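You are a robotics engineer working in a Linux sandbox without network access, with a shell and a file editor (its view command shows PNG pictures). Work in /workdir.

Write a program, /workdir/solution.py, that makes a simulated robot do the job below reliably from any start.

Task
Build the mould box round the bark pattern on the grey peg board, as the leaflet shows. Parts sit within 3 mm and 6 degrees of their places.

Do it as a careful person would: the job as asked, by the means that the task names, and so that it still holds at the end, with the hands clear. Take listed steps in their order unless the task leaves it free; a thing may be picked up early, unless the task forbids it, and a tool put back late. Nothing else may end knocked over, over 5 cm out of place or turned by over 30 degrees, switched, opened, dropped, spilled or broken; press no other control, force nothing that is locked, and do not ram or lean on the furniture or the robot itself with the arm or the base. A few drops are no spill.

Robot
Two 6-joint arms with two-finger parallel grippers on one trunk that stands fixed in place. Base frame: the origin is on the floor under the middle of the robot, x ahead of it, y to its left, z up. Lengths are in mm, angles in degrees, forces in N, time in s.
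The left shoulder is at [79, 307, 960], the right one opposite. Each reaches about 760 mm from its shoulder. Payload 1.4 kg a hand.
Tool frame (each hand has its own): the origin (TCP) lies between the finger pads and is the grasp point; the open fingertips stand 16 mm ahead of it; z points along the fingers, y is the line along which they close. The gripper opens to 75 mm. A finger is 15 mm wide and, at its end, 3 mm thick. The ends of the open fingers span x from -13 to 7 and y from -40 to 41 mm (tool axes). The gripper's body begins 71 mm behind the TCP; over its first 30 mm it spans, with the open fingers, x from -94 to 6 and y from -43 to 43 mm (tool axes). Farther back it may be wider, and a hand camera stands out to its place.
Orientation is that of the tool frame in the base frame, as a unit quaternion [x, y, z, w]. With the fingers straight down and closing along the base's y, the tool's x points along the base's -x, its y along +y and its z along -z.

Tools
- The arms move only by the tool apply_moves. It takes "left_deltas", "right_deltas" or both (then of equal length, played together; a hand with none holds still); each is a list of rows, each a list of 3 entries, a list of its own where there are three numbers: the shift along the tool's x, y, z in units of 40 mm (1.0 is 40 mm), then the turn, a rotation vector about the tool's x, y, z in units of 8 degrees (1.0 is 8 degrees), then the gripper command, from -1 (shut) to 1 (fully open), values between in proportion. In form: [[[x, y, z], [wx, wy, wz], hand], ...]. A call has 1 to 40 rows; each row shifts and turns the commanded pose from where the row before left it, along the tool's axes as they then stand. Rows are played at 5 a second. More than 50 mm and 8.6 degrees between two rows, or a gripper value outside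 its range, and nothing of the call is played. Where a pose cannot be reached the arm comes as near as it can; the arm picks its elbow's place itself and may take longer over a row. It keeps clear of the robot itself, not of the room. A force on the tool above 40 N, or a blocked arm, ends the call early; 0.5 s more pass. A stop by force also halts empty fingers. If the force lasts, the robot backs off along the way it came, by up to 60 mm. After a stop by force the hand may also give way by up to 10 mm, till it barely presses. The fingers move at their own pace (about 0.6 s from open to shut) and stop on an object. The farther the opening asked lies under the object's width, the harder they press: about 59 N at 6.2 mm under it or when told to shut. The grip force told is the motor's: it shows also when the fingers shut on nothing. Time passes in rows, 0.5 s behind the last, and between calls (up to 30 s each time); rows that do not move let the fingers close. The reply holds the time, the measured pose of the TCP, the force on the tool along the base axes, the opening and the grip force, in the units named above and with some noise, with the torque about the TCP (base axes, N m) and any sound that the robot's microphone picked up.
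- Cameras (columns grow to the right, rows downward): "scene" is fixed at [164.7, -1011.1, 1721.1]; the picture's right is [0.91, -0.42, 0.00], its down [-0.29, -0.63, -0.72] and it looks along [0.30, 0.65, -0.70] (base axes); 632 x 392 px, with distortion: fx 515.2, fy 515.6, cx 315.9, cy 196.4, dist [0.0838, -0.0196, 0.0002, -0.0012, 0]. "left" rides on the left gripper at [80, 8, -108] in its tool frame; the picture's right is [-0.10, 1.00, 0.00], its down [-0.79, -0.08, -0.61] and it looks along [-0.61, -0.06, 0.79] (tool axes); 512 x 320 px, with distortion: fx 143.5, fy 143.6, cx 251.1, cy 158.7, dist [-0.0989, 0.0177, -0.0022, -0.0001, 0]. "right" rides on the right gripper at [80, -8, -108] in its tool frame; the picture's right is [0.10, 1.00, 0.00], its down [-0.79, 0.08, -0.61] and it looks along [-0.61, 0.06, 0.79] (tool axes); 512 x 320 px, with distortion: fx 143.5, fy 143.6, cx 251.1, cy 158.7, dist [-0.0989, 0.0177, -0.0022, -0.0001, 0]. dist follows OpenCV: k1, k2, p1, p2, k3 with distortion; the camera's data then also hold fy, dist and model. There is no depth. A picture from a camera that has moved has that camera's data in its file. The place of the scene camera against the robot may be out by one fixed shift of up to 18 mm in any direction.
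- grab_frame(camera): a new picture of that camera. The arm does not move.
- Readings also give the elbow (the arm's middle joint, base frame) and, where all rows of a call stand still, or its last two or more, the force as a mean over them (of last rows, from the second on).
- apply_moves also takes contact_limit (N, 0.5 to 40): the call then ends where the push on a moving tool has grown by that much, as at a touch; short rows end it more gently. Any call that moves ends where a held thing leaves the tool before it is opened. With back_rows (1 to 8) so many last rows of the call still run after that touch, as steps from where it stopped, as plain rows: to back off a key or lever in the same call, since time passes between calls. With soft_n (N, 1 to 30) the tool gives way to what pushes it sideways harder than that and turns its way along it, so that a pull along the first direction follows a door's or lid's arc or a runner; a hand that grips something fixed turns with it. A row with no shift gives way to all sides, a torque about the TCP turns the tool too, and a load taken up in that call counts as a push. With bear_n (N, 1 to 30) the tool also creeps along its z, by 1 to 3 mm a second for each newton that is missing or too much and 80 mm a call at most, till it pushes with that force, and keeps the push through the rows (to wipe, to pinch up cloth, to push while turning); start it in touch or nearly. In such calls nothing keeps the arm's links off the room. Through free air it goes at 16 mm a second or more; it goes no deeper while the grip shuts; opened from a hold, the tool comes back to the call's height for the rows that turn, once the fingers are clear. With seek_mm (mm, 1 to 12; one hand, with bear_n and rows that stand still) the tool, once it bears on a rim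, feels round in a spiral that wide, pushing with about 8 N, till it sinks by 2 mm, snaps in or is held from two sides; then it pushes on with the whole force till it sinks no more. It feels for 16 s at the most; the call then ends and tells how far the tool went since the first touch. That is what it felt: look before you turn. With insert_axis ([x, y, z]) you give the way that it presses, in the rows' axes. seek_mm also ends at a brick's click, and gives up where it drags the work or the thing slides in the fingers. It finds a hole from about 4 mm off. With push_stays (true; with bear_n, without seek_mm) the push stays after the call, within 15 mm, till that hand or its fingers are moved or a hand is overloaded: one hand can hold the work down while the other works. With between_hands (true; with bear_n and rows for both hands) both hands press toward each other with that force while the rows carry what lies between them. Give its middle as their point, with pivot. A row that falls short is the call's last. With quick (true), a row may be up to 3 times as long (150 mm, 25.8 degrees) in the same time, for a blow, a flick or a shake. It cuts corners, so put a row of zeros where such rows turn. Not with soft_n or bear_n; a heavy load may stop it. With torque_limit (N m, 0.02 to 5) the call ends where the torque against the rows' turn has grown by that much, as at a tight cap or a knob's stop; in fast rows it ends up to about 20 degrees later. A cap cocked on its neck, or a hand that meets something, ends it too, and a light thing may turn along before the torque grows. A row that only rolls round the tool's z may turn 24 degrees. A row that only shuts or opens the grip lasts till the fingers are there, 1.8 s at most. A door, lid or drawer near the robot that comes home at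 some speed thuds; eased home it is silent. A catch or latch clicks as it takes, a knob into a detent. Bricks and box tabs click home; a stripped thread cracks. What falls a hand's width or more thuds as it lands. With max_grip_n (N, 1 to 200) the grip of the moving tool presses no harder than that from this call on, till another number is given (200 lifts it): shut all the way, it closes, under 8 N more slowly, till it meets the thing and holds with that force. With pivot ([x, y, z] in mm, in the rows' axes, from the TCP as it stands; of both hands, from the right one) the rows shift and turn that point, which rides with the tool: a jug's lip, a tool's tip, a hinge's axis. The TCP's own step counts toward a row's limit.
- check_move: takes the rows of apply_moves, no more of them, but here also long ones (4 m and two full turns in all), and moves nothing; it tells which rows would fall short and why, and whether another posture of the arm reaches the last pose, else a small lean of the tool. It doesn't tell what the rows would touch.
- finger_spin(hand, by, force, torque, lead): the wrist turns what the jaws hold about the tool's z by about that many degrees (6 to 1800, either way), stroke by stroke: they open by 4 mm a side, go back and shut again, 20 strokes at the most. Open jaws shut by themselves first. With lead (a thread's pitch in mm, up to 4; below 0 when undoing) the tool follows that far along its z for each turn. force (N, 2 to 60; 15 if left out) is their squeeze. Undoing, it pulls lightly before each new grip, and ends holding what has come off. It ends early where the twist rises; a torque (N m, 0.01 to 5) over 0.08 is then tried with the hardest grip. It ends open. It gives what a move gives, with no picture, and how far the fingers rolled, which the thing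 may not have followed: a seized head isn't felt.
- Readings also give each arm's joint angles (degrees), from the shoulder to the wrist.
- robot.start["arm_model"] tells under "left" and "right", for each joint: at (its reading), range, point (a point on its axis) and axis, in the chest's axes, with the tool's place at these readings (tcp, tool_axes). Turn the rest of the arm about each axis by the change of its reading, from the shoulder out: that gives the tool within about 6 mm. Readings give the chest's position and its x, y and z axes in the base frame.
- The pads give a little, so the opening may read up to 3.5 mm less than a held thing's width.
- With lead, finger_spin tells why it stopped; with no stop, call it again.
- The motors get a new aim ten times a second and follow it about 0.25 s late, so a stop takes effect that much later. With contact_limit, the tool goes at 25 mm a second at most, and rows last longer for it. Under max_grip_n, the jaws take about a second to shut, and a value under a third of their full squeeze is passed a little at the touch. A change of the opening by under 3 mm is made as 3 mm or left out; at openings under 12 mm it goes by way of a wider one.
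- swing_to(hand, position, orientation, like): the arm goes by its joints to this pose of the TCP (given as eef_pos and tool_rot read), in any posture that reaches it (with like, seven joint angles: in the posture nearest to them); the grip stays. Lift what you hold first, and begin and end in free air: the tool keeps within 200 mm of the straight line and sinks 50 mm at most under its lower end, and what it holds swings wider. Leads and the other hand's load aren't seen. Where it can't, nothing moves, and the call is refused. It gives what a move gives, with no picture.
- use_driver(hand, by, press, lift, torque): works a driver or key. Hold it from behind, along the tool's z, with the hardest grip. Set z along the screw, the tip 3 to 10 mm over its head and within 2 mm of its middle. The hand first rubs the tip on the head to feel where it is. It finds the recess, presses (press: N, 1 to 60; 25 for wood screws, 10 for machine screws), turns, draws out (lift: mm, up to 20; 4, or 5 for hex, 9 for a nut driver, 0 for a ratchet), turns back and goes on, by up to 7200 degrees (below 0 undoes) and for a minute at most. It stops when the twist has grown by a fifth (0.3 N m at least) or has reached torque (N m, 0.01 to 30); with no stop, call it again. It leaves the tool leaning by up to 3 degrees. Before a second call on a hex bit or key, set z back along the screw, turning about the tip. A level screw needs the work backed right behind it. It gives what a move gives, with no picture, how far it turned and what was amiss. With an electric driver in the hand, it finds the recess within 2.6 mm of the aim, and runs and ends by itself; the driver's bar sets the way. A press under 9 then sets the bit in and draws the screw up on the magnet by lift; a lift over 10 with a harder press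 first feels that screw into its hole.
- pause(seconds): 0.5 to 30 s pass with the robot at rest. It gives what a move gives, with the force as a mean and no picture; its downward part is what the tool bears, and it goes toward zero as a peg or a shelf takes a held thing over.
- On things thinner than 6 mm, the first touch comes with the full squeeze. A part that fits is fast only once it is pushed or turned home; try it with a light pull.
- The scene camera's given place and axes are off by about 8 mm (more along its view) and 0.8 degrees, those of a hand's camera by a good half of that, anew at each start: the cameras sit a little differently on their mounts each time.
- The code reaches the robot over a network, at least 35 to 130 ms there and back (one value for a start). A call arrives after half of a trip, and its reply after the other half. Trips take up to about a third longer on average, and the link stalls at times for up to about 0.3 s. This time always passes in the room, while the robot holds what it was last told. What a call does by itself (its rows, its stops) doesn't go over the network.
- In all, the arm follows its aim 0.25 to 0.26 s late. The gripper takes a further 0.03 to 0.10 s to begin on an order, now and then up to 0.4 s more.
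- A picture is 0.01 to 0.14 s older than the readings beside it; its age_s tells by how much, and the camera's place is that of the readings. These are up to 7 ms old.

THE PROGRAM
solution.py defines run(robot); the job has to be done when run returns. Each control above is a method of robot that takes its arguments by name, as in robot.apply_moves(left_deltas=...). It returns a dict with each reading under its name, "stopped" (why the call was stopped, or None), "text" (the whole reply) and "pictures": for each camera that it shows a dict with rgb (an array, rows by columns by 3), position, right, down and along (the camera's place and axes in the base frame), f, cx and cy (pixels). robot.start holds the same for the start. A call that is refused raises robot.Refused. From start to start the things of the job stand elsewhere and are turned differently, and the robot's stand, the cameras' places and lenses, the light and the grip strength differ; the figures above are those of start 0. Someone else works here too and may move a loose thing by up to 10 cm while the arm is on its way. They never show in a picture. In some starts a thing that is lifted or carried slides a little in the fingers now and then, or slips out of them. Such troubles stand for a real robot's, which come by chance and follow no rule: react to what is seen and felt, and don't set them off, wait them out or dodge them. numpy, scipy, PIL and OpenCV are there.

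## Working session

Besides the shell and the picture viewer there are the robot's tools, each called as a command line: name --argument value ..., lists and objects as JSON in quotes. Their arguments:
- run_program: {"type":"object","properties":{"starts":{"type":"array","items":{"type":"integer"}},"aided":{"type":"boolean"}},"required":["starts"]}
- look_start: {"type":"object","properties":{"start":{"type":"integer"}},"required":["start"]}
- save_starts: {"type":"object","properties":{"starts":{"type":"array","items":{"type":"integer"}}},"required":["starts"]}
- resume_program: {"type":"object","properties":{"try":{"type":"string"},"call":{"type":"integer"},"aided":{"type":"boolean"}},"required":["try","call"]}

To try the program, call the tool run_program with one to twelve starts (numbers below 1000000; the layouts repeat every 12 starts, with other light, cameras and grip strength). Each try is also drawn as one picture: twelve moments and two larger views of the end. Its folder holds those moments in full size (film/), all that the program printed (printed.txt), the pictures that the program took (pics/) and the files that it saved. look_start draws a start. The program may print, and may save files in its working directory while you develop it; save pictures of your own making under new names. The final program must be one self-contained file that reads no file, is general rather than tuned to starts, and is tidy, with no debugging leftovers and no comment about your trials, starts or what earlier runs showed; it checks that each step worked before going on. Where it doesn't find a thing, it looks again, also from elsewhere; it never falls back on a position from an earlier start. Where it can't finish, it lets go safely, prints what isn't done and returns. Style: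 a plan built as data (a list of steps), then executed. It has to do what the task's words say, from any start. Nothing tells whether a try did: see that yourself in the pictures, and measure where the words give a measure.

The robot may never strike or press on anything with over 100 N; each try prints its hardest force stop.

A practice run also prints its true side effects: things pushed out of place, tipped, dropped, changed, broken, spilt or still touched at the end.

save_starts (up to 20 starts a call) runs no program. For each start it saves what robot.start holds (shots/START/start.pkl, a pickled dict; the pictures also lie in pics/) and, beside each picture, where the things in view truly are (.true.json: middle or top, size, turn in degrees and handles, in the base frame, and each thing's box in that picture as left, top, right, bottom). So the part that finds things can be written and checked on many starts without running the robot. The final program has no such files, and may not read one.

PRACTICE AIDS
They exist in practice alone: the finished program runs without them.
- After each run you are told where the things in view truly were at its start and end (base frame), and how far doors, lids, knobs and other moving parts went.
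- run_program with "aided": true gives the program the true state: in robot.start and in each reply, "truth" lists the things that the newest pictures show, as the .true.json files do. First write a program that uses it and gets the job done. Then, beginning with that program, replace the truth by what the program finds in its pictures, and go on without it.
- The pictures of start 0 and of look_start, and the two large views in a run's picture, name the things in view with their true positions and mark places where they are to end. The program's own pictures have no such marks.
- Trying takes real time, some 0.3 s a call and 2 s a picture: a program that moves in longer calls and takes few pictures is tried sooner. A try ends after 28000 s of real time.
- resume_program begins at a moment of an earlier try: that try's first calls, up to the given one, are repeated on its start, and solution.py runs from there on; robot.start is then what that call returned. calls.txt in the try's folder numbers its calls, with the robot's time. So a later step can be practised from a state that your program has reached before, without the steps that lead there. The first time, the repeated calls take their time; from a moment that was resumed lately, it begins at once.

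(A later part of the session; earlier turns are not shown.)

```bash
cd /workdir; tail -qn1 runs/017_*/debug.txt; cat > ev.sh <<'EOF'
#!/bin/bash
# events of a run
grep -n "PICK\|SEATED\|PRINT\|ONWARD\|votes\|STRAIN\|REFUSED\|!!\|BERTH\|cands\|ADOPT\| truth " runs/$1*/debug.txt | awk -F'[[ ]' '$2>50 || /BERTH|PICK/' | cut -c1-${2:-175}
EOF
chmod +x ev.sh; grep -n -A40 "PICK bridge" runs/017_start7/debug.txt | cut -c1-170 | head -70
```

```text
[594 907s] END real 1530 141 pics
[656 1100s] END real 1839 167 pics
[595 978s] END real 1643 140 pics
[572 949s] END real 1604 145 pics
[734 1163s] END real 1835 190 pics
[882 1320s] END real 2151 214 pics
[547 885s] END real 1540 124 pics
[651 1031s] END real 1665 166 pics
284:[500 806s] PICK bridge8 right [ 532.2 -248.7  739.8] yaw 73 tilt 0 pitch 30>30 tcp [-5.   0.  19.7] cost 3.0 -> [502.8  23.5 809.1] yaw 88 tilt 0 seat
285-[508 824s]   pic 115 right board0:0.84 bridge8:0.83 
286-[510 826s]   pic 116 right board0:0.89 bridge8:0.80 
287-[512 829s]   settled [ 0.2 -0.2 -0.9] rot [ 0.3 -0.1  0.1] 
288-[513 830s]   hold 23.0 [-0.7 -0.4 -1.7 -0.2  0.  -0.1]
289-[515 832s]   pic 117 right board0:0.90 bridge8:0.90/s20 inhand [-83.2  -0.3  17.2   0.2   6.5  -1.1]
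290-[515 832s]       rel err [-464.5  -94.6   25.3] tilt 7 0 yaw -14.5 165
291-[520 842s]   watch (array([491.1,  99.9, 869.6]), '243')
292-[521 842s]   pic 118 right board0:0.72 bridge8:0.90/s20 *notchedW4:0.27 inhand [-108.9   -0.2   73.4    0.2   13.5   -1.2]
293-[521 842s]       rel err [-21.9  -5.1   3.9] tilt 7 7 yaw 0.0 -180
294-[522 842s]   pic 119 left board0:0.85 *bridge8:0.24 inhand [-108.9   -0.2   73.4    0.2   13.5   -1.1]
295-[522 842s]       rel err [-21.9  -5.1   3.9] tilt 7 7 yaw 0.0 -180
296-[522 842s] PRINT Trying again: the bridge has slid in the fingers.
297-[523 846s] ONWARD 1.5799410295961853 [503.   23.3 808.9] yaw 88 tilt 0 True
298-[530 857s]   watch (array([491.5,  61.2, 868.9]), '207')
299-[531 857s]   pic 120 right board0:0.61 ?bridge8:0.72 *notchedW3:0.34 inhand [-108.9   -0.2   73.4    0.2   13.5   -1.1]
300-[531 857s]       rel err [-131.3    0.    19.1] tilt 0 13 yaw -0.4 179
301-[532 857s]   pic 121 left board0:0.81 *bridge8:0.29 inhand [-108.9   -0.2   73.4    0.2   13.5   -1.1]
302-[532 857s]       rel err [-131.3   -0.    19.1] tilt 0 13 yaw -0.4 179
303-[532 857s] PRINT Trying again: the bridge is not where it was.
304-[533 861s] ONWARD 1.5860903596758786 [503.   23.3 809. ] yaw 88 tilt 0 True
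305-[539 871s]   watch (array([490.8,  61.8, 870. ]), '209')
306-[540 871s]   pic 122 right board0:0.63 ?bridge8:0.74 *notchedW3:0.32 inhand [-108.8   -0.2   73.4    0.2   13.5   -1.2]
307-[540 871s]       rel err [-129.5    1.3   20.6] tilt 0 14 yaw -0.1 179
308-[541 871s]   pic 123 left board0:0.82 *bridge8:0.28 inhand [-108.9   -0.2   73.4    0.2   13.5   -1.2]
309-[541 871s]       rel err [-129.5    1.3   20.6] tilt 0 14 yaw -0.1 179
310-[541 871s] PRINT Trying again: the bridge is not where it was.
311-[542 875s] ONWARD 199 False False
312-[542 875s] PRINT Stopping: no hand can bring the bridge to its place.
313-[543 877s] ONWARD 199 False False
314-[547 885s] PRINT Not done: lay the bridge in the notches; put the sprue pin in the red hole; put the vent pin in the yellow hole; check the box from three sides.
315-[547 885s] END real 1540 124 pics
```

```bash
cd /workdir && python3 show.py 017_start7 116 117 118 119; for s in 15 17 0; do echo == $s; grep -n -B9 "slid in\|not lie" runs/017_start$s/debug.txt | grep -v settled | cut -c1-150; done
```

```text
== 15
121-[214 395s]   hold 29.7 [-3.3 -0.5 -2.9  0.1 -0.2 -0.3]
122-[216 397s]   pic 52 right board0:0.88 post12:0.61 inhand [-2.2  0.4 -2.6  0.6  2.6 -0.2]
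123-[216 397s]       rel err [-213.6 -273.     0.8] tilt 4 2 yaw -128.1 52
124-[221 409s]   watch (array([316.5, -44.8, 867.7]), '244')
125-[222 409s]   pic 53 right board0:0.81 post12:0.61 inhand [-2.1  0.5 -2.7  0.5  2.7 -0. ]
126-[222 409s]       rel err [-147.2  104.4    2.9] tilt 1 2 yaw -90.5 89
127-[223 409s]   pic 54 left board0:0.84 post12:0.62/s9 inhand [-26.1   0.3  16.2   1.    0.7   0.6]
128-[223 409s]       rel err [-116.6  104.     2.4] tilt 1 2 yaw -91.4 89
129:[223 409s] PRINT Trying again: the post has slid in the fingers.
130-[224 414s] ONWARD 1.5580400377381207 [ 446.3 -179.9  761.7] yaw 1 tilt 0 True
131-[230 427s]   watch (array([350.3, -42.2, 868. ]), '226')
132-[231 427s]   pic 55 right board0:0.79 post12:0.68/s9 inhand [-1.3  0.4 -2.6  0.9 -1.8  0.8]
133-[231 427s]       rel err [-200.5  101.2    2.4] tilt 2 1 yaw -89.9 91
134-[232 427s]   pic 56 left board0:0.80 post12:0.81 inhand [-2.   0.5 -1.9  0.7 -1.   0.7]
135-[232 427s]       rel err [-199.6  101.2    2.2] tilt 2 1 yaw -89.7 91
136:[232 427s] PRINT Trying again: the post has slid in the fingers.
--
146-[244 450s]       rel err [-140.5  106.3    1.4] tilt 1 2 yaw -90.4 90
148-[251 461s]   pressed [ 0.  -0.4 -1.7] lag [-0.2  0.2  0.3 -0.3 -1.3  0.3] F [-0.3, -0.5, 1.2] open 29.7
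149-[252 463s]   pressed [-0.2 -0.2  9.5] lag [-0.2  1.7  0.6 -1.7 -1.3  0.2] F [0.5, -0.9, 6.8] open 29.7
150-[256 467s]   pic 61 right board0:0.81 post12:0.65 
151-[257 467s]   pic 62 left board0:0.84 post12:0.59/s3 
152-[257 467s] PICK post12 right [ 448.1 -183.   762.7] yaw -9 tilt 1 pitch 15>15 tcp [ 0.  0. 36.] cost 1.5 -> [ 446.5 -179.6  761.3] yaw 1 tilt 0 se
153-[263 485s]   pic 63 right board0:0.89 post12:0.63/s3 
154-[265 487s]   pic 64 right board0:0.89 post12:0.55/s3 
155:[265 487s] PRINT Trying again: the post does not lie as it seemed to.
== 17
102-[185 344s]   watch (array([ 562.1, -213.8,  869.2]), '264')
103-[186 344s]   pic 44 left board0:0.73 post9:0.64/s3 inhand [ 2.3 -0.1  3.8  0.3 -0.9 -0.1]
104-[186 344s]       rel err [0.3 1.4 0.9] tilt 4 5 yaw -90.5 -90
105-[187 344s]   pic 45 right board0:0.66 post9:0.64 inhand [ 3.1  0.   2.7  0.5 -1.6 -0.1]
106-[187 344s]       rel err [0.1 0.3 1.2] tilt 4 5 yaw -90.5 -90
107-[189 351s]   pic 46 left board0:0.73 post9:0.55/s3 inhand [ 4.7 -0.   4.6  0.4 -6.3 -0.1]
108-[189 351s]       rel err [0.5 0.2 0.5] tilt 4 3 yaw -90.1 -89
109-[190 351s]   pic 47 right board0:0.67 post9:0.66 inhand [ 4.3  0.   5.1  0.1 -5.4 -0.2]
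110-[190 351s]       rel err [0.4 0.7 0.2] tilt 3 3 yaw -89.9 -89
111:[190 351s] PRINT Trying again: the post has slid in the fingers.
--
271-[452 759s]   watch (array([385.8,  97.6, 866.5]), '286')
272-[453 759s]   pic 112 right board0:0.80 bridge8:0.67/s3 inhand [ 0.5 -0.   3.2 -0.1 -0.2  0.1]
273-[453 759s]       rel err [ 0.8 -0.1  2.1] tilt 0 0 yaw -0.7 -1
274-[454 759s]   pic 113 left board0:0.76 bridge8:0.68 *post10:0.35 inhand [ 0.5 -0.   3.4  0.1 -0.3  0.2]
275-[454 759s]       rel err [ 0.6 -0.1  1.8] tilt 0 0 yaw -0.7 -1
276-[456 764s]   pic 114 right ?board0:0.89 bridge8:0.63 inhand [ 0.5  0.   3.4 -0.1 -0.3  0.2]
277-[456 764s]       rel err [0.1 0.9 2.8] tilt 1 1 yaw 0.3 0
278-[457 764s]   pic 115 left board0:0.77 bridge8:0.87/s20 *longW1:0.05 *notchedW3:0.34 *post12:0.22 inhand [55.   0.  44.5 -0.1 -0.6  0.2]
279-[457 764s]       rel err [ 36.9   1.5 -53.6] tilt 1 1 yaw 0.3 0
280:[457 764s] PRINT Trying again: the bridge has slid in the fingers.
281-[458 768s] ONWARD 8.965327459665794 [ 340. -160.  738.] yaw -90 tilt 0 False
282-[465 781s]   watch (array([315.2,  64.9, 864. ]), '255')
283-[466 781s]   pic 116 right bridge8:0.71/s20 inhand [ 0.5  0.   3.3 -0.  -0.4  0.3]
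284-[466 781s]       rel err [ 0.  -1.1  2.5] tilt 1 1 yaw -6.3 -6
285-[467 781s]   pic 117 left bridge8:0.73 inhand [ 0.4 -0.   3.5  0.1 -0.6  0.3]
286-[467 781s]       rel err [-0.1  0.1  2.1] tilt 0 1 yaw -6.4 -6
287:[467 781s] PRINT Trying again: the bridge has slid in the fingers.
== 0
34-[58 107s]   hold 51.3 [ 0.7  2.3  0.  -1.1  0.1  0.2]
35-[60 108s]   pic 16 right board0:0.54 pattern6:0.70 inhand [ 0.3 -0.1  0.  -0.2 -0.  -0.2]
36-[60 108s]       rel err [-448.3  -96.3    1.2] tilt 1 1 yaw 27.6 28
37-[65 119s]   watch (array([316.2, -42. , 852. ]), '280')
38-[66 119s]   pic 17 right board0:0.63 pattern6:0.74/s3 inhand [ 2.7 -0.1  5.9 -0.1 -1.7 -0.2]
39-[66 119s]       rel err [ 5.7 -0.8  1.8] tilt 1 1 yaw -0.4 0
40-[67 119s]   pic 18 left board0:0.77 pattern6:0.42 inhand [ 2.7 -0.2  5.7 -0.2 -1.7 -0.1]
41-[67 119s]       rel err [ 5.6 -0.6  2.2] tilt 2 1 yaw -0.5 0
42:[67 119s] PRINT Trying again: the pattern has slid in the fingers.
--
248-[427 670s]   pressed [-0.7  0.7 -6.5] lag [ 0.2  0.8 -0.6  0.3  0.7 -0.1] F [0.5, 0.5, 1.1] open 8.1
249-[428 671s]   pressed [-0.6  0.9 -3.5] lag [ 0.2  0.9 -0.5  0.2  0.5  0.3] F [-6.9, 2.8, 2.2] open 8.1
250-[429 674s]   pressed [-0.1 -1.2 10.7] lag [-0.1  1.8  0.5 -1.2 -0.3  0.1] F [-3.0, 1.8, 5.2] open 8.1
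251-[433 678s]   pic 101 left board0:0.86 *post11:0.55 
252-[434 678s]   pic 102 right board0:0.66 longW1:0.71 
253-[434 678s]   SEATED longW1 [-0.   0.6  1.4  0.   0.1 -0.4]
254-[434 678s] PICK bridge8 right [ 398.7 -392.2  739.9] yaw 78 tilt 0 pitch 15>15 tcp [ 2.6  0.  20.7] cost 2.1 -> [ 483.  -164.6  809.2] yaw -84 til
255-[442 698s]   pic 103 right bridge8:0.73 
256-[444 700s]   pic 104 right bridge8:0.75/s20 
257:[444 700s] PRINT Trying again: the bridge does not lie as it seemed to.
```

View /workdir/v/a.png

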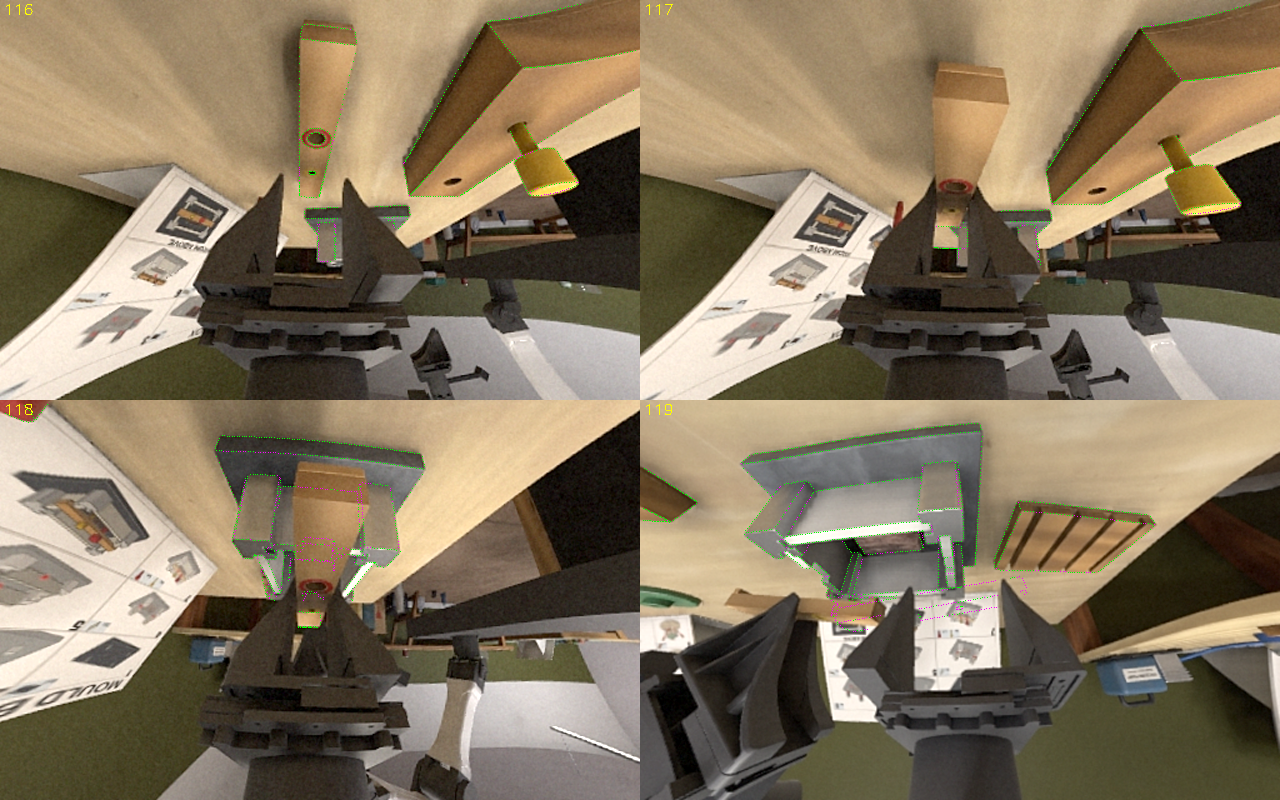

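```bash
cd /workdir && ls && wc -l src/* && cat build.sh && cat src/a_geometry* src/b_shapes*
```

```text
all.py
build.sh
cal.py
cal2.py
cal3.py
cal4.py
cal5.py
col.py
debug.txt
det1.py
det2.py
det2r.py
det3.py
dev.py
e1.py
ev.sh
fit1.pkl
fit1.py
har.py
hyper.pkl
hyper.py
hyper2.pkl
hyper3.py
lib.py
mock.py
mont.py
pics
plan_test.py
reloc.py
rep.py
runs
shots
show.py
solution.py
src
src_bak1
src_bak2
start0
t.py
t2.py
t3.py
th.pkl
v
vis0.py
vis1.py
x
   184 src/a_geometry.py
   216 src/b_shapes.py
   227 src/c_vision.py
   217 src/d_world.py
   163 src/e_arm.py
   146 src/f_eyes.py
   306 src/g_planning.py
   171 src/h_finding.py
    75 src/i_traffic.py
   380 src/j_job.py
  2085 total
#!/bin/bash
# usage: build.sh [extra files]
cd /workdir; cat src/*.py "$@" > solution.py; python3 -c "import ast;ast.parse(open('solution.py').read())"; wc -l solution.py
"""Builds the mould box of the leaflet on the peg board.

The hand cameras find the parts and fit edge models to them.  Every fit feeds one Kalman
filter that holds the poses of the parts and the errors of both arms, so the arms are
calibrated while they work.  Lengths are in mm and angles in degrees.
"""
from copy import copy
from dataclasses import dataclass, replace
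from functools import cache
from itertools import product

import cv2
import numpy as np
from scipy.optimize import linear_sum_assignment
from scipy.spatial.transform import Rotation

# ---------------------------------------------------------------------------- poses

DEG = np.pi / 180
UP = np.array([0.0, 0.0, 1.0])
EYE = np.eye(4)


class Failure(Exception):
    """An action did not have the result it should have."""


def rx(angle):
    c, s = np.cos(angle * DEG), np.sin(angle * DEG)
    return np.array([[1, 0, 0], [0, c, -s], [0, s, c]])


def ry(angle):
    c, s = np.cos(angle * DEG), np.sin(angle * DEG)
    return np.array([[c, 0, s], [0, 1, 0], [-s, 0, c]])


def rz(angle):
    c, s = np.cos(angle * DEG), np.sin(angle * DEG)
    return np.array([[c, -s, 0], [s, c, 0], [0, 0, 1]])


def pose(place=(0, 0, 0), turn=None):
    T = np.eye(4)
    T[:3, 3] = place
    if turn is not None:
        T[:3, :3] = turn
    return T


def inv(T):
    return pose(-T[:3, :3].T @ T[:3, 3], T[:3, :3].T)


def apply(T, points):
    return np.asarray(points, float) @ T[:3, :3].T + T[:3, 3]


def shifted(T, shift):
    """T moved along the axes of the frame it is given in."""
    return pose(T[:3, 3] + shift, T[:3, :3])


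def raised(T, height):
    return shifted(T, height * UP)


def twist(v):
    """The pose for a shift v[:3] and a rotation vector v[3:]."""
    return pose(v[:3], cv2.Rodrigues(np.asarray(v[3:], float) * DEG)[0])


def untwist(T):
    return np.r_[T[:3, 3], Rotation.from_matrix(T[:3, :3]).as_rotvec() / DEG]


def adjoint(T):
    """Maps a small twist in T's own frame to the frame T is given in."""
    A = np.zeros((6, 6))
    A[:3, :3] = A[3:, 3:] = T[:3, :3]
    A[:3, 3:] = np.cross(T[:3, 3], T[:3, :3].T).T * DEG
    return A


def between(A, B, part):
    return A @ twist(untwist(inv(A) @ B) * part)


def norm(v):
    return np.linalg.norm(v, axis=-1)


def unit(v):
    return v / (norm(v)[..., None] + 1e-12)


def wrapped(angle, period=360):
    return (angle + period / 2) % period - period / 2


def heading(v):
    return np.arctan2(v[..., 1], v[..., 0]) / DEG


def angle_between(a, b):
    return np.arccos(np.clip(unit(a) @ unit(b), -1, 1)) / DEG


def upright(T):
    return T[2, 2] > 0.8


def downward(yaw, pitch):
    """Tool axes for fingers that point down and lean by pitch toward the heading yaw."""
    return rz(yaw) @ ry(180 - pitch)


# ----------------------------------------------------------------------- kinematics

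SIDE = {"right": -1, "left": 1}
UPPER_ARM, FOREARM, WRIST, SHOULDER_OUT, ELBOW_ZERO = 264.0, 252.24, 74.0, 20.0, 13.765
WRIST_TO_TCP = np.array([44.0, 0.0, 166.3])
JOINT_LOW = np.array([-140, -85, 14, -86, -84, -116])
JOINT_HIGH = np.array([140, 115, 170, 86, 84, 116])


def shoulder(hand):
    return np.array([60.0, 300.0 * SIDE[hand], 960.0])


def joint_frames(hand, q):
    """A point on each joint's axis, the axes, and the tool's pose."""
    base, turret = shoulder(hand), rz(q[0])
    upper = base + SHOULDER_OUT * turret[:, 0]
    elbow = upper + UPPER_ARM * turret @ ry(q[1])[:, 2]
    fore = elbow + FOREARM * turret @ ry(q[1] + q[2] - ELBOW_ZERO)[:, 2]
    link = turret @ ry(q[1] + q[2] + q[3])
    wrist = fore + WRIST * link[:, 2]
    R = link @ rx(q[4]) @ rz(q[5])
    points = np.array([base, upper, elbow, fore, wrist, wrist])
    axes = np.array([UP, turret[:, 1], turret[:, 1], turret[:, 1], link[:, 0], R[:, 2]])
    return points, axes, pose(wrist + R @ WRIST_TO_TCP, R)


def forward(hand, q):
    return joint_frames(hand, q)[2]


def inverse(hand, T):
    """Joint angles for one or many tool poses, and the reach that is left over."""
    R = T[..., :3, :3]
    wrist = T[..., :3, 3] - R @ WRIST_TO_TCP - shoulder(hand)
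    turret = heading(wrist)
    c, s = np.cos(turret * DEG)[..., None], np.sin(turret * DEG)[..., None]
    out, across = c * R[..., 0, :] + s * R[..., 1, :], c * R[..., 1, :] - s * R[..., 0, :]
    link = np.arctan2(out[..., 2], R[..., 2, 2]) % (2 * np.pi)
    r = norm(wrist[..., :2]) - SHOULDER_OUT - WRIST * np.sin(link)
    z = wrist[..., 2] - WRIST * np.cos(link)
    span = np.hypot(r, z)
    bend = np.arccos(np.clip((span ** 2 - UPPER_ARM ** 2 - FOREARM ** 2) / (2 * UPPER_ARM * FOREARM), -1, 1))
    upper = np.arctan2(r, z) - np.arctan2(FOREARM * np.sin(bend), UPPER_ARM + FOREARM * np.cos(bend))
    elbow = bend + ELBOW_ZERO * DEG
    q = np.stack([turret * DEG, upper, elbow, link - upper - elbow, np.arcsin(np.clip(-across[..., 2], -1, 1)),
                  np.arctan2(across[..., 0], across[..., 1])], -1) / DEG
    return q, UPPER_ARM + FOREARM - span


def gravity_torques(points, axes, tool):
    R = tool[:3, :3]
    masses = np.array([1.3, 1.0, 0.45, 0.45, 0.35, 0.55])
    places = np.array([(points[1] + points[2]) / 2, (points[2] + points[3]) / 2, points[3], points[4],
                       points[4] + 30 * R[:, 2], points[4] + R @ [8, 0, 85]])
    carried = np.array([2, 3, 3, 4, 5, 6])[None] > np.arange(6)[:, None]
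    levers = ((places[None] - points[:, None]) * (carried * masses)[..., None]).sum(1)
    return (np.cross(levers, -9.81e-3 * UP) * axes).sum(1)


def camera_mount(hand):
    s = SIDE[hand]
    u, _, vt = np.linalg.svd(np.array([[-0.0975 * s, 0.9952, 0], [-0.7865, -0.077 * s, -0.6128],
                                       [-0.6098, -0.0597 * s, 0.7903]]).T)
    return pose([79.85, 7.85 * s, -107.85], u @ vt)


# --------------------------------------------------------------------------- shapes

CONVEX, CONCAVE, SMOOTH, DRAWN = range(4)


def rect(length, width, x=0.0, y=0.0):
    return np.array([[-1, -1], [1, -1], [1, 1], [-1, 1]]) * [length / 2, width / 2] + [x, y]


def circle(diameter, x=0.0, y=0.0, corners=16):
    a = np.arange(corners) * 2 * np.pi / corners
    return np.c_[np.cos(a), np.sin(a)] * diameter / 2 / np.sqrt(np.sinc(2 / corners)) + [x, y]


def prism(outline, z0, z1, trust=(1, 1, 1), smooth=False, frame=EYE):
    """Edges (start, end, two face normals, kind, trust); trust is for top, sides and foot."""
    P = np.array(outline, float)
    Q = np.roll(P, -1, 0)
    normals = unit(np.c_[(Q - P)[:, 1], (P - Q)[:, 0], np.zeros(len(P))])
    edges = []
    for i, n in enumerate(normals):
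        kind = SMOOTH if smooth else CONCAVE if np.cross(normals[i - 1], n)[2] < 0 else CONVEX
        edges += [(np.r_[P[i], z1], np.r_[Q[i], z1], UP, n, CONVEX, trust[0]),
                  (np.r_[P[i], z0], np.r_[P[i], z1], normals[i - 1], n, kind, trust[1]),
                  (np.r_[P[i], z0], np.r_[Q[i], z0], -UP, n, CONVEX, trust[2])]
    R = frame[:3, :3]
    return [(apply(frame, a), apply(frame, b), R @ m, R @ n, k, t) for a, b, m, n, k, t in edges if t]


def drawn(outline, z, trust=1.0, frame=EYE):
    """The edges of a mark on a face that looks along the frame's z."""
    P, out = apply(frame, np.c_[outline, np.full(len(outline), z)]), frame[:3, 2]
    return [(a, b, out, np.cross(unit(b - a), out), DRAWN, trust) for a, b in zip(P, np.roll(P, -1, 0))]


def box(length, width, z0, z1, x=0.0, y=0.0):
    return [[x - length / 2, y - width / 2, z0], [x + length / 2, y + width / 2, z1]]


class Shape:
    """Edges for the fit, boxes that stand for the body, and one box for its bulk."""

    def __init__(self, edges, boxes, bulk=None):
        self.start, self.end, self.face, self.other, self.kind, self.trust = map(np.array, zip(*edges))
        self.boxes = np.array(boxes, float)
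        self.low, self.high = self.boxes[:, 0].min(0), self.boxes[:, 1].max(0)
        self.middle, self.bulk = (self.low + self.high) / 2, np.array(bulk or [self.low, self.high], float)
        self.corners = np.array(list(product(*zip(self.low, self.high))))
        self.skin = np.concatenate([box_points(b, 9) for b in self.boxes])

    def resting(self, turn):
        """The pose in which it lies, turned so, on the origin; and its size then."""
        low, high = np.sort(self.bulk @ turn.T, 0)
        return pose(-np.r_[(low + high)[:2] / 2, low[2]], turn), np.round(high - low, 1)


def joined(shapes_and_poses):
    """One shape from several that stand square to each other."""
    edges, boxes = [], []
    for shape, T in shapes_and_poses:
        R = T[:3, :3]
        edges += zip(apply(T, shape.start), apply(T, shape.end), shape.face @ R.T, shape.other @ R.T, shape.kind, shape.trust)
        boxes += list(np.sort(apply(pose(T[:3, 3], rz(90 * round(heading(R[:, 0]) / 90))), shape.boxes), 1))
    return Shape(edges, boxes)


def box_points(limits, step):
    """Points on the faces of a box."""
    lines = [np.linspace(a, b, int(np.ceil((b - a) / step)) + 1) for a, b in zip(*limits)]
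    P = np.stack(np.meshgrid(*lines), -1).reshape(-1, 3)
    return P[(np.isclose(P, limits[0]) | np.isclose(P, limits[1])).any(1)]


def distance(points, T, boxes):
    """How far each point lies outside the boxes of a shape at T."""
    local = apply(inv(T), points)[:, None]
    outside = np.maximum(boxes[:, 0] - local, local - boxes[:, 1])
    return (norm(np.maximum(outside, 0)) + np.minimum(outside.max(-1), 0)).min(1)


BOARD_TOP, NOTCH_BOTTOM, LUG, PIN_NECK = 22.0, 54.0, 6.0, 51.0
PEGS = [(-70, -50), (70, -50), (70, 50), (-70, 50)]
SPRUE_HOLE, VENT_HOLE = -22.0, 24.0


def board_shape():
    edges, boxes = prism(rect(210, 169.6), 3.6, BOARD_TOP, (1, 1, 0.5)), [box(210, 170, 3.6, BOARD_TOP)]
    for x, y in PEGS:
        edges += prism(rect(9.5, 9.5, x, y), BOARD_TOP, 43.6, (0.4, 0.6, 0.3))
        boxes.append(box(10, 10, BOARD_TOP, 44, x, y))
    return Shape(edges, boxes, box(210, 170, 0, BOARD_TOP))


def post_shape():
    """The grooves open toward +x and +y."""
    outline = [(-12.6, -15), (15, -15), (15, -5), (8, -5), (8, 5), (15, 5), (15, 15), (5, 15), (5, 8), (-5, 8),
               (-5, 15), (-15, 15), (-15, -12.6)]
    boxes = [[[-14.5, -14.5, 0], [8, 8, 66]], [[-12, -15, 0], [15, -5, 66]], [[-15, -12, 0], [-5, 15, 66]],
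             [[5, 5, 0], [15, 15, 66]]]
    socket = drawn(rect(11, 11), 0, 2.0, pose(turn=rx(180)))
    return Shape(prism(outline, 0, 66, (1, 0.6, 0.4)) + socket, boxes)


def notched_wall_shape():
    n, z = 12.6, NOTCH_BOTTOM
    outline = [(-41, 0), (41, 0), (41, 62), (n, 62), (n, z), (-n, z), (-n, 62), (-41, 62)]
    boxes = [box(82, 9, 0, z), [[-41, -4.5, z - 1], [-n, 4.5, 62]], [[n, -4.5, z - 1], [41, 4.5, 62]]]
    return Shape(prism(outline, -4.5, 4.5, frame=pose(turn=rx(90))), boxes)


def bridge_shape():
    edges = prism(rect(164, 24), LUG, 20, (1, 1, 0.6)) + drawn(circle(20.8, SPRUE_HOLE), 20)
    edges += drawn(circle(12.3, SPRUE_HOLE), 20, 1.5) + drawn(circle(6.4, VENT_HOLE), 20, 1.5)
    return Shape(edges, [box(164, 24, LUG, 20), box(6, 20, 0, LUG, -79), box(6, 20, 0, LUG, 79)])


def pin_shape(head, shaft, taper):
    edges = prism(circle(head), PIN_NECK, 68, smooth=True)
    edges += prism(circle(shaft), taper, PIN_NECK, (0, 1, 0), smooth=True)
    boxes = [box(head * 0.7, head * 0.7, PIN_NECK, 68), box(shaft * 0.7, shaft * 0.7, 0, PIN_NECK + 1)]
    return Shape(edges, boxes, box(head * 0.85, head * 0.85, 0, 68))


def plain_shape(length, width, height):
    return Shape(prism(rect(length, width), 0, height, (1, 1, 0.6)), [box(length, width, 0, height)])


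SHAPES = {"board": board_shape(), "pattern": plain_shape(76, 52, 13.4), "post": post_shape(),
          "long wall": plain_shape(122, 9, 62), "notched wall": notched_wall_shape(), "bridge": bridge_shape(),
          "sprue pin": pin_shape(21.3, 11, 14), "vent pin": pin_shape(13.5, 5.5, 6),
          "pin block": plain_shape(120, 50, 36), "rack": plain_shape(194, 110, 19.5)}

SIDES = rx(0), rx(90), ry(90), ry(-90), rx(-90), rx(180)


@dataclass
class Looks:
    """How many there are of a kind; lightness, blueness and redness of its upper face, with their deviations;
    the least turn about z that leaves it looking the same; the sides it may lie on; its height in its holder."""
    count: int
    colour: tuple
    deviation: tuple
    turn: int
    sides: tuple = SIDES[:1]
    holder: float = 0.0

    def match(self, colour):
        light = np.maximum(colour[..., 0], 0.05)
        off = np.stack([np.log(light / self.colour[0]), colour[..., 1] / light - self.colour[1],
                        colour[..., 2] / light - self.colour[2]], -1) / self.deviation
        return 1 / (1 + (norm(off) / 2) ** 4)


LOOKS = {
    "board": Looks(1, (0.62, 0.48, 0), (0.2, 0.07, 0.05), 180),
    "long wall": Looks(2, (1.42, 0.35, 0), (0.17, 0.07, 0.05), 180, SIDES[:3], 6),
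    "notched wall": Looks(2, (1.42, 0.35, 0), (0.17, 0.07, 0.05), 180, SIDES, 6),
    "rack": Looks(1, (0.48, -0.3, 0.17), (0.3, 0.1, 0.05), 180),
    "pattern": Looks(1, (0.63, 0.02, 0.25), (0.25, 0.08, 0.06), 180),
    "pin block": Looks(1, (0.71, -0.36, 0.18), (0.17, 0.08, 0.04), 180),
    "bridge": Looks(1, (1.02, -0.25, 0.09), (0.15, 0.07, 0.04), 360, SIDES[:2] + SIDES[4:]),
    "post": Looks(4, (0.85, 0.35, 0), (0.55, 0.09, 0.05), 360, SIDES),
    "sprue pin": Looks(1, (0.6, -0.85, 1.4), (0.4, 0.3, 0.4), 15, SIDES),
    "vent pin": Looks(1, (0.95, -0.68, -0.25), (0.35, 0.2, 0.09), 15, SIDES, 5),
}


@cache
def rests(kind):
    """A kind's poses on each of its sides, centred over the origin, grouped by the size they then have."""
    sizes, known = {}, set()
    for side, quarter in product(LOOKS[kind].sides, (0, 90, 180, 270)):
        T, size = SHAPES[kind].resting(rz(quarter) @ side)
        look = min(tuple(np.rint(9 * T[:3, :3] @ rz(angle)).ravel()) for angle in range(0, 360, LOOKS[kind].turn))
        if size[0] >= size[1] and look not in known:
            known.add(look)
            sizes.setdefault(tuple(size), []).append(T)
    return list(sizes.items())


@cache
def twins(kind):
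    """The poses, in a kind's own frame, in which it fills the same room but looks different; its own comes first."""
    poses = rests(kind)[0][1]
    return [inv(poses[0]) @ T for T in poses]


# A finger's outline as its camera sees it: tool x, distance outward from the pad, tool z.
FINGER_INNER = np.array([[-4.0, 0.3, 16.3], [-12.2, 0.2, 7.6], [-17.5, 0.4, 2.0], [-22.8, 0.8, -3.6],
                         [-30.8, 1.5, -11.7], [-38.2, 2.0, -20.6], [-42.5, 2.2, -26.8]])
FINGER_OUTER = np.array([[6.8, 2.6, 15.5], [6.9, 3.7, 7.2], [6.9, 4.9, -0.3], [7.0, 7.4, -10.7], [7.0, 9.0, -17.3],
                         [7.1, 12.9, -26.0], [7.1, 16.2, -34.0], [7.2, 21.1, -45.3], [7.3, 23.0, -53.3], [7.3, 24.2, -60.0]])


def finger_outlines(opening):
    return [[(line + [0, opening / 2, 0]) * [1, side, 1] for line in (FINGER_INNER, FINGER_OUTER)]
            for side in (-1, 1)]


def hand_boxes(opening):
    """Boxes that stand for a hand in another camera's way."""
    fingers = [box(8 - front, 2 * thick + opening, z0, z1, (front + 8) / 2)
               for front, thick, z0, z1 in ((-14, 5, 5, 18), (-26, 8, -8, 5), (-44, 14, -28, -8), (-80, 25, -71, -28))]
    return np.array(fingers + [box(104, 100, -210, -71, -44), box(60, 60, -150, -90, 80)])


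def fingers_shape(opening):
    """The outline of both fingers, in the tool's frame."""
    toward, edges = unit(np.array([1.0, 0, -1])), []
    for side, (inner, outer) in zip((-1, 1), finger_outlines(opening)):
        for line, out in ((inner, -side), (outer[:-1], side)):
            edges += [(a, b, toward, np.array([0, out, 0]), DRAWN, 1) for a, b in zip(line, line[1:])]
        edges.append((inner[0], outer[0], toward, UP, DRAWN, 1))
    return Shape(edges, [box(1, 1, 900, 901)])
```

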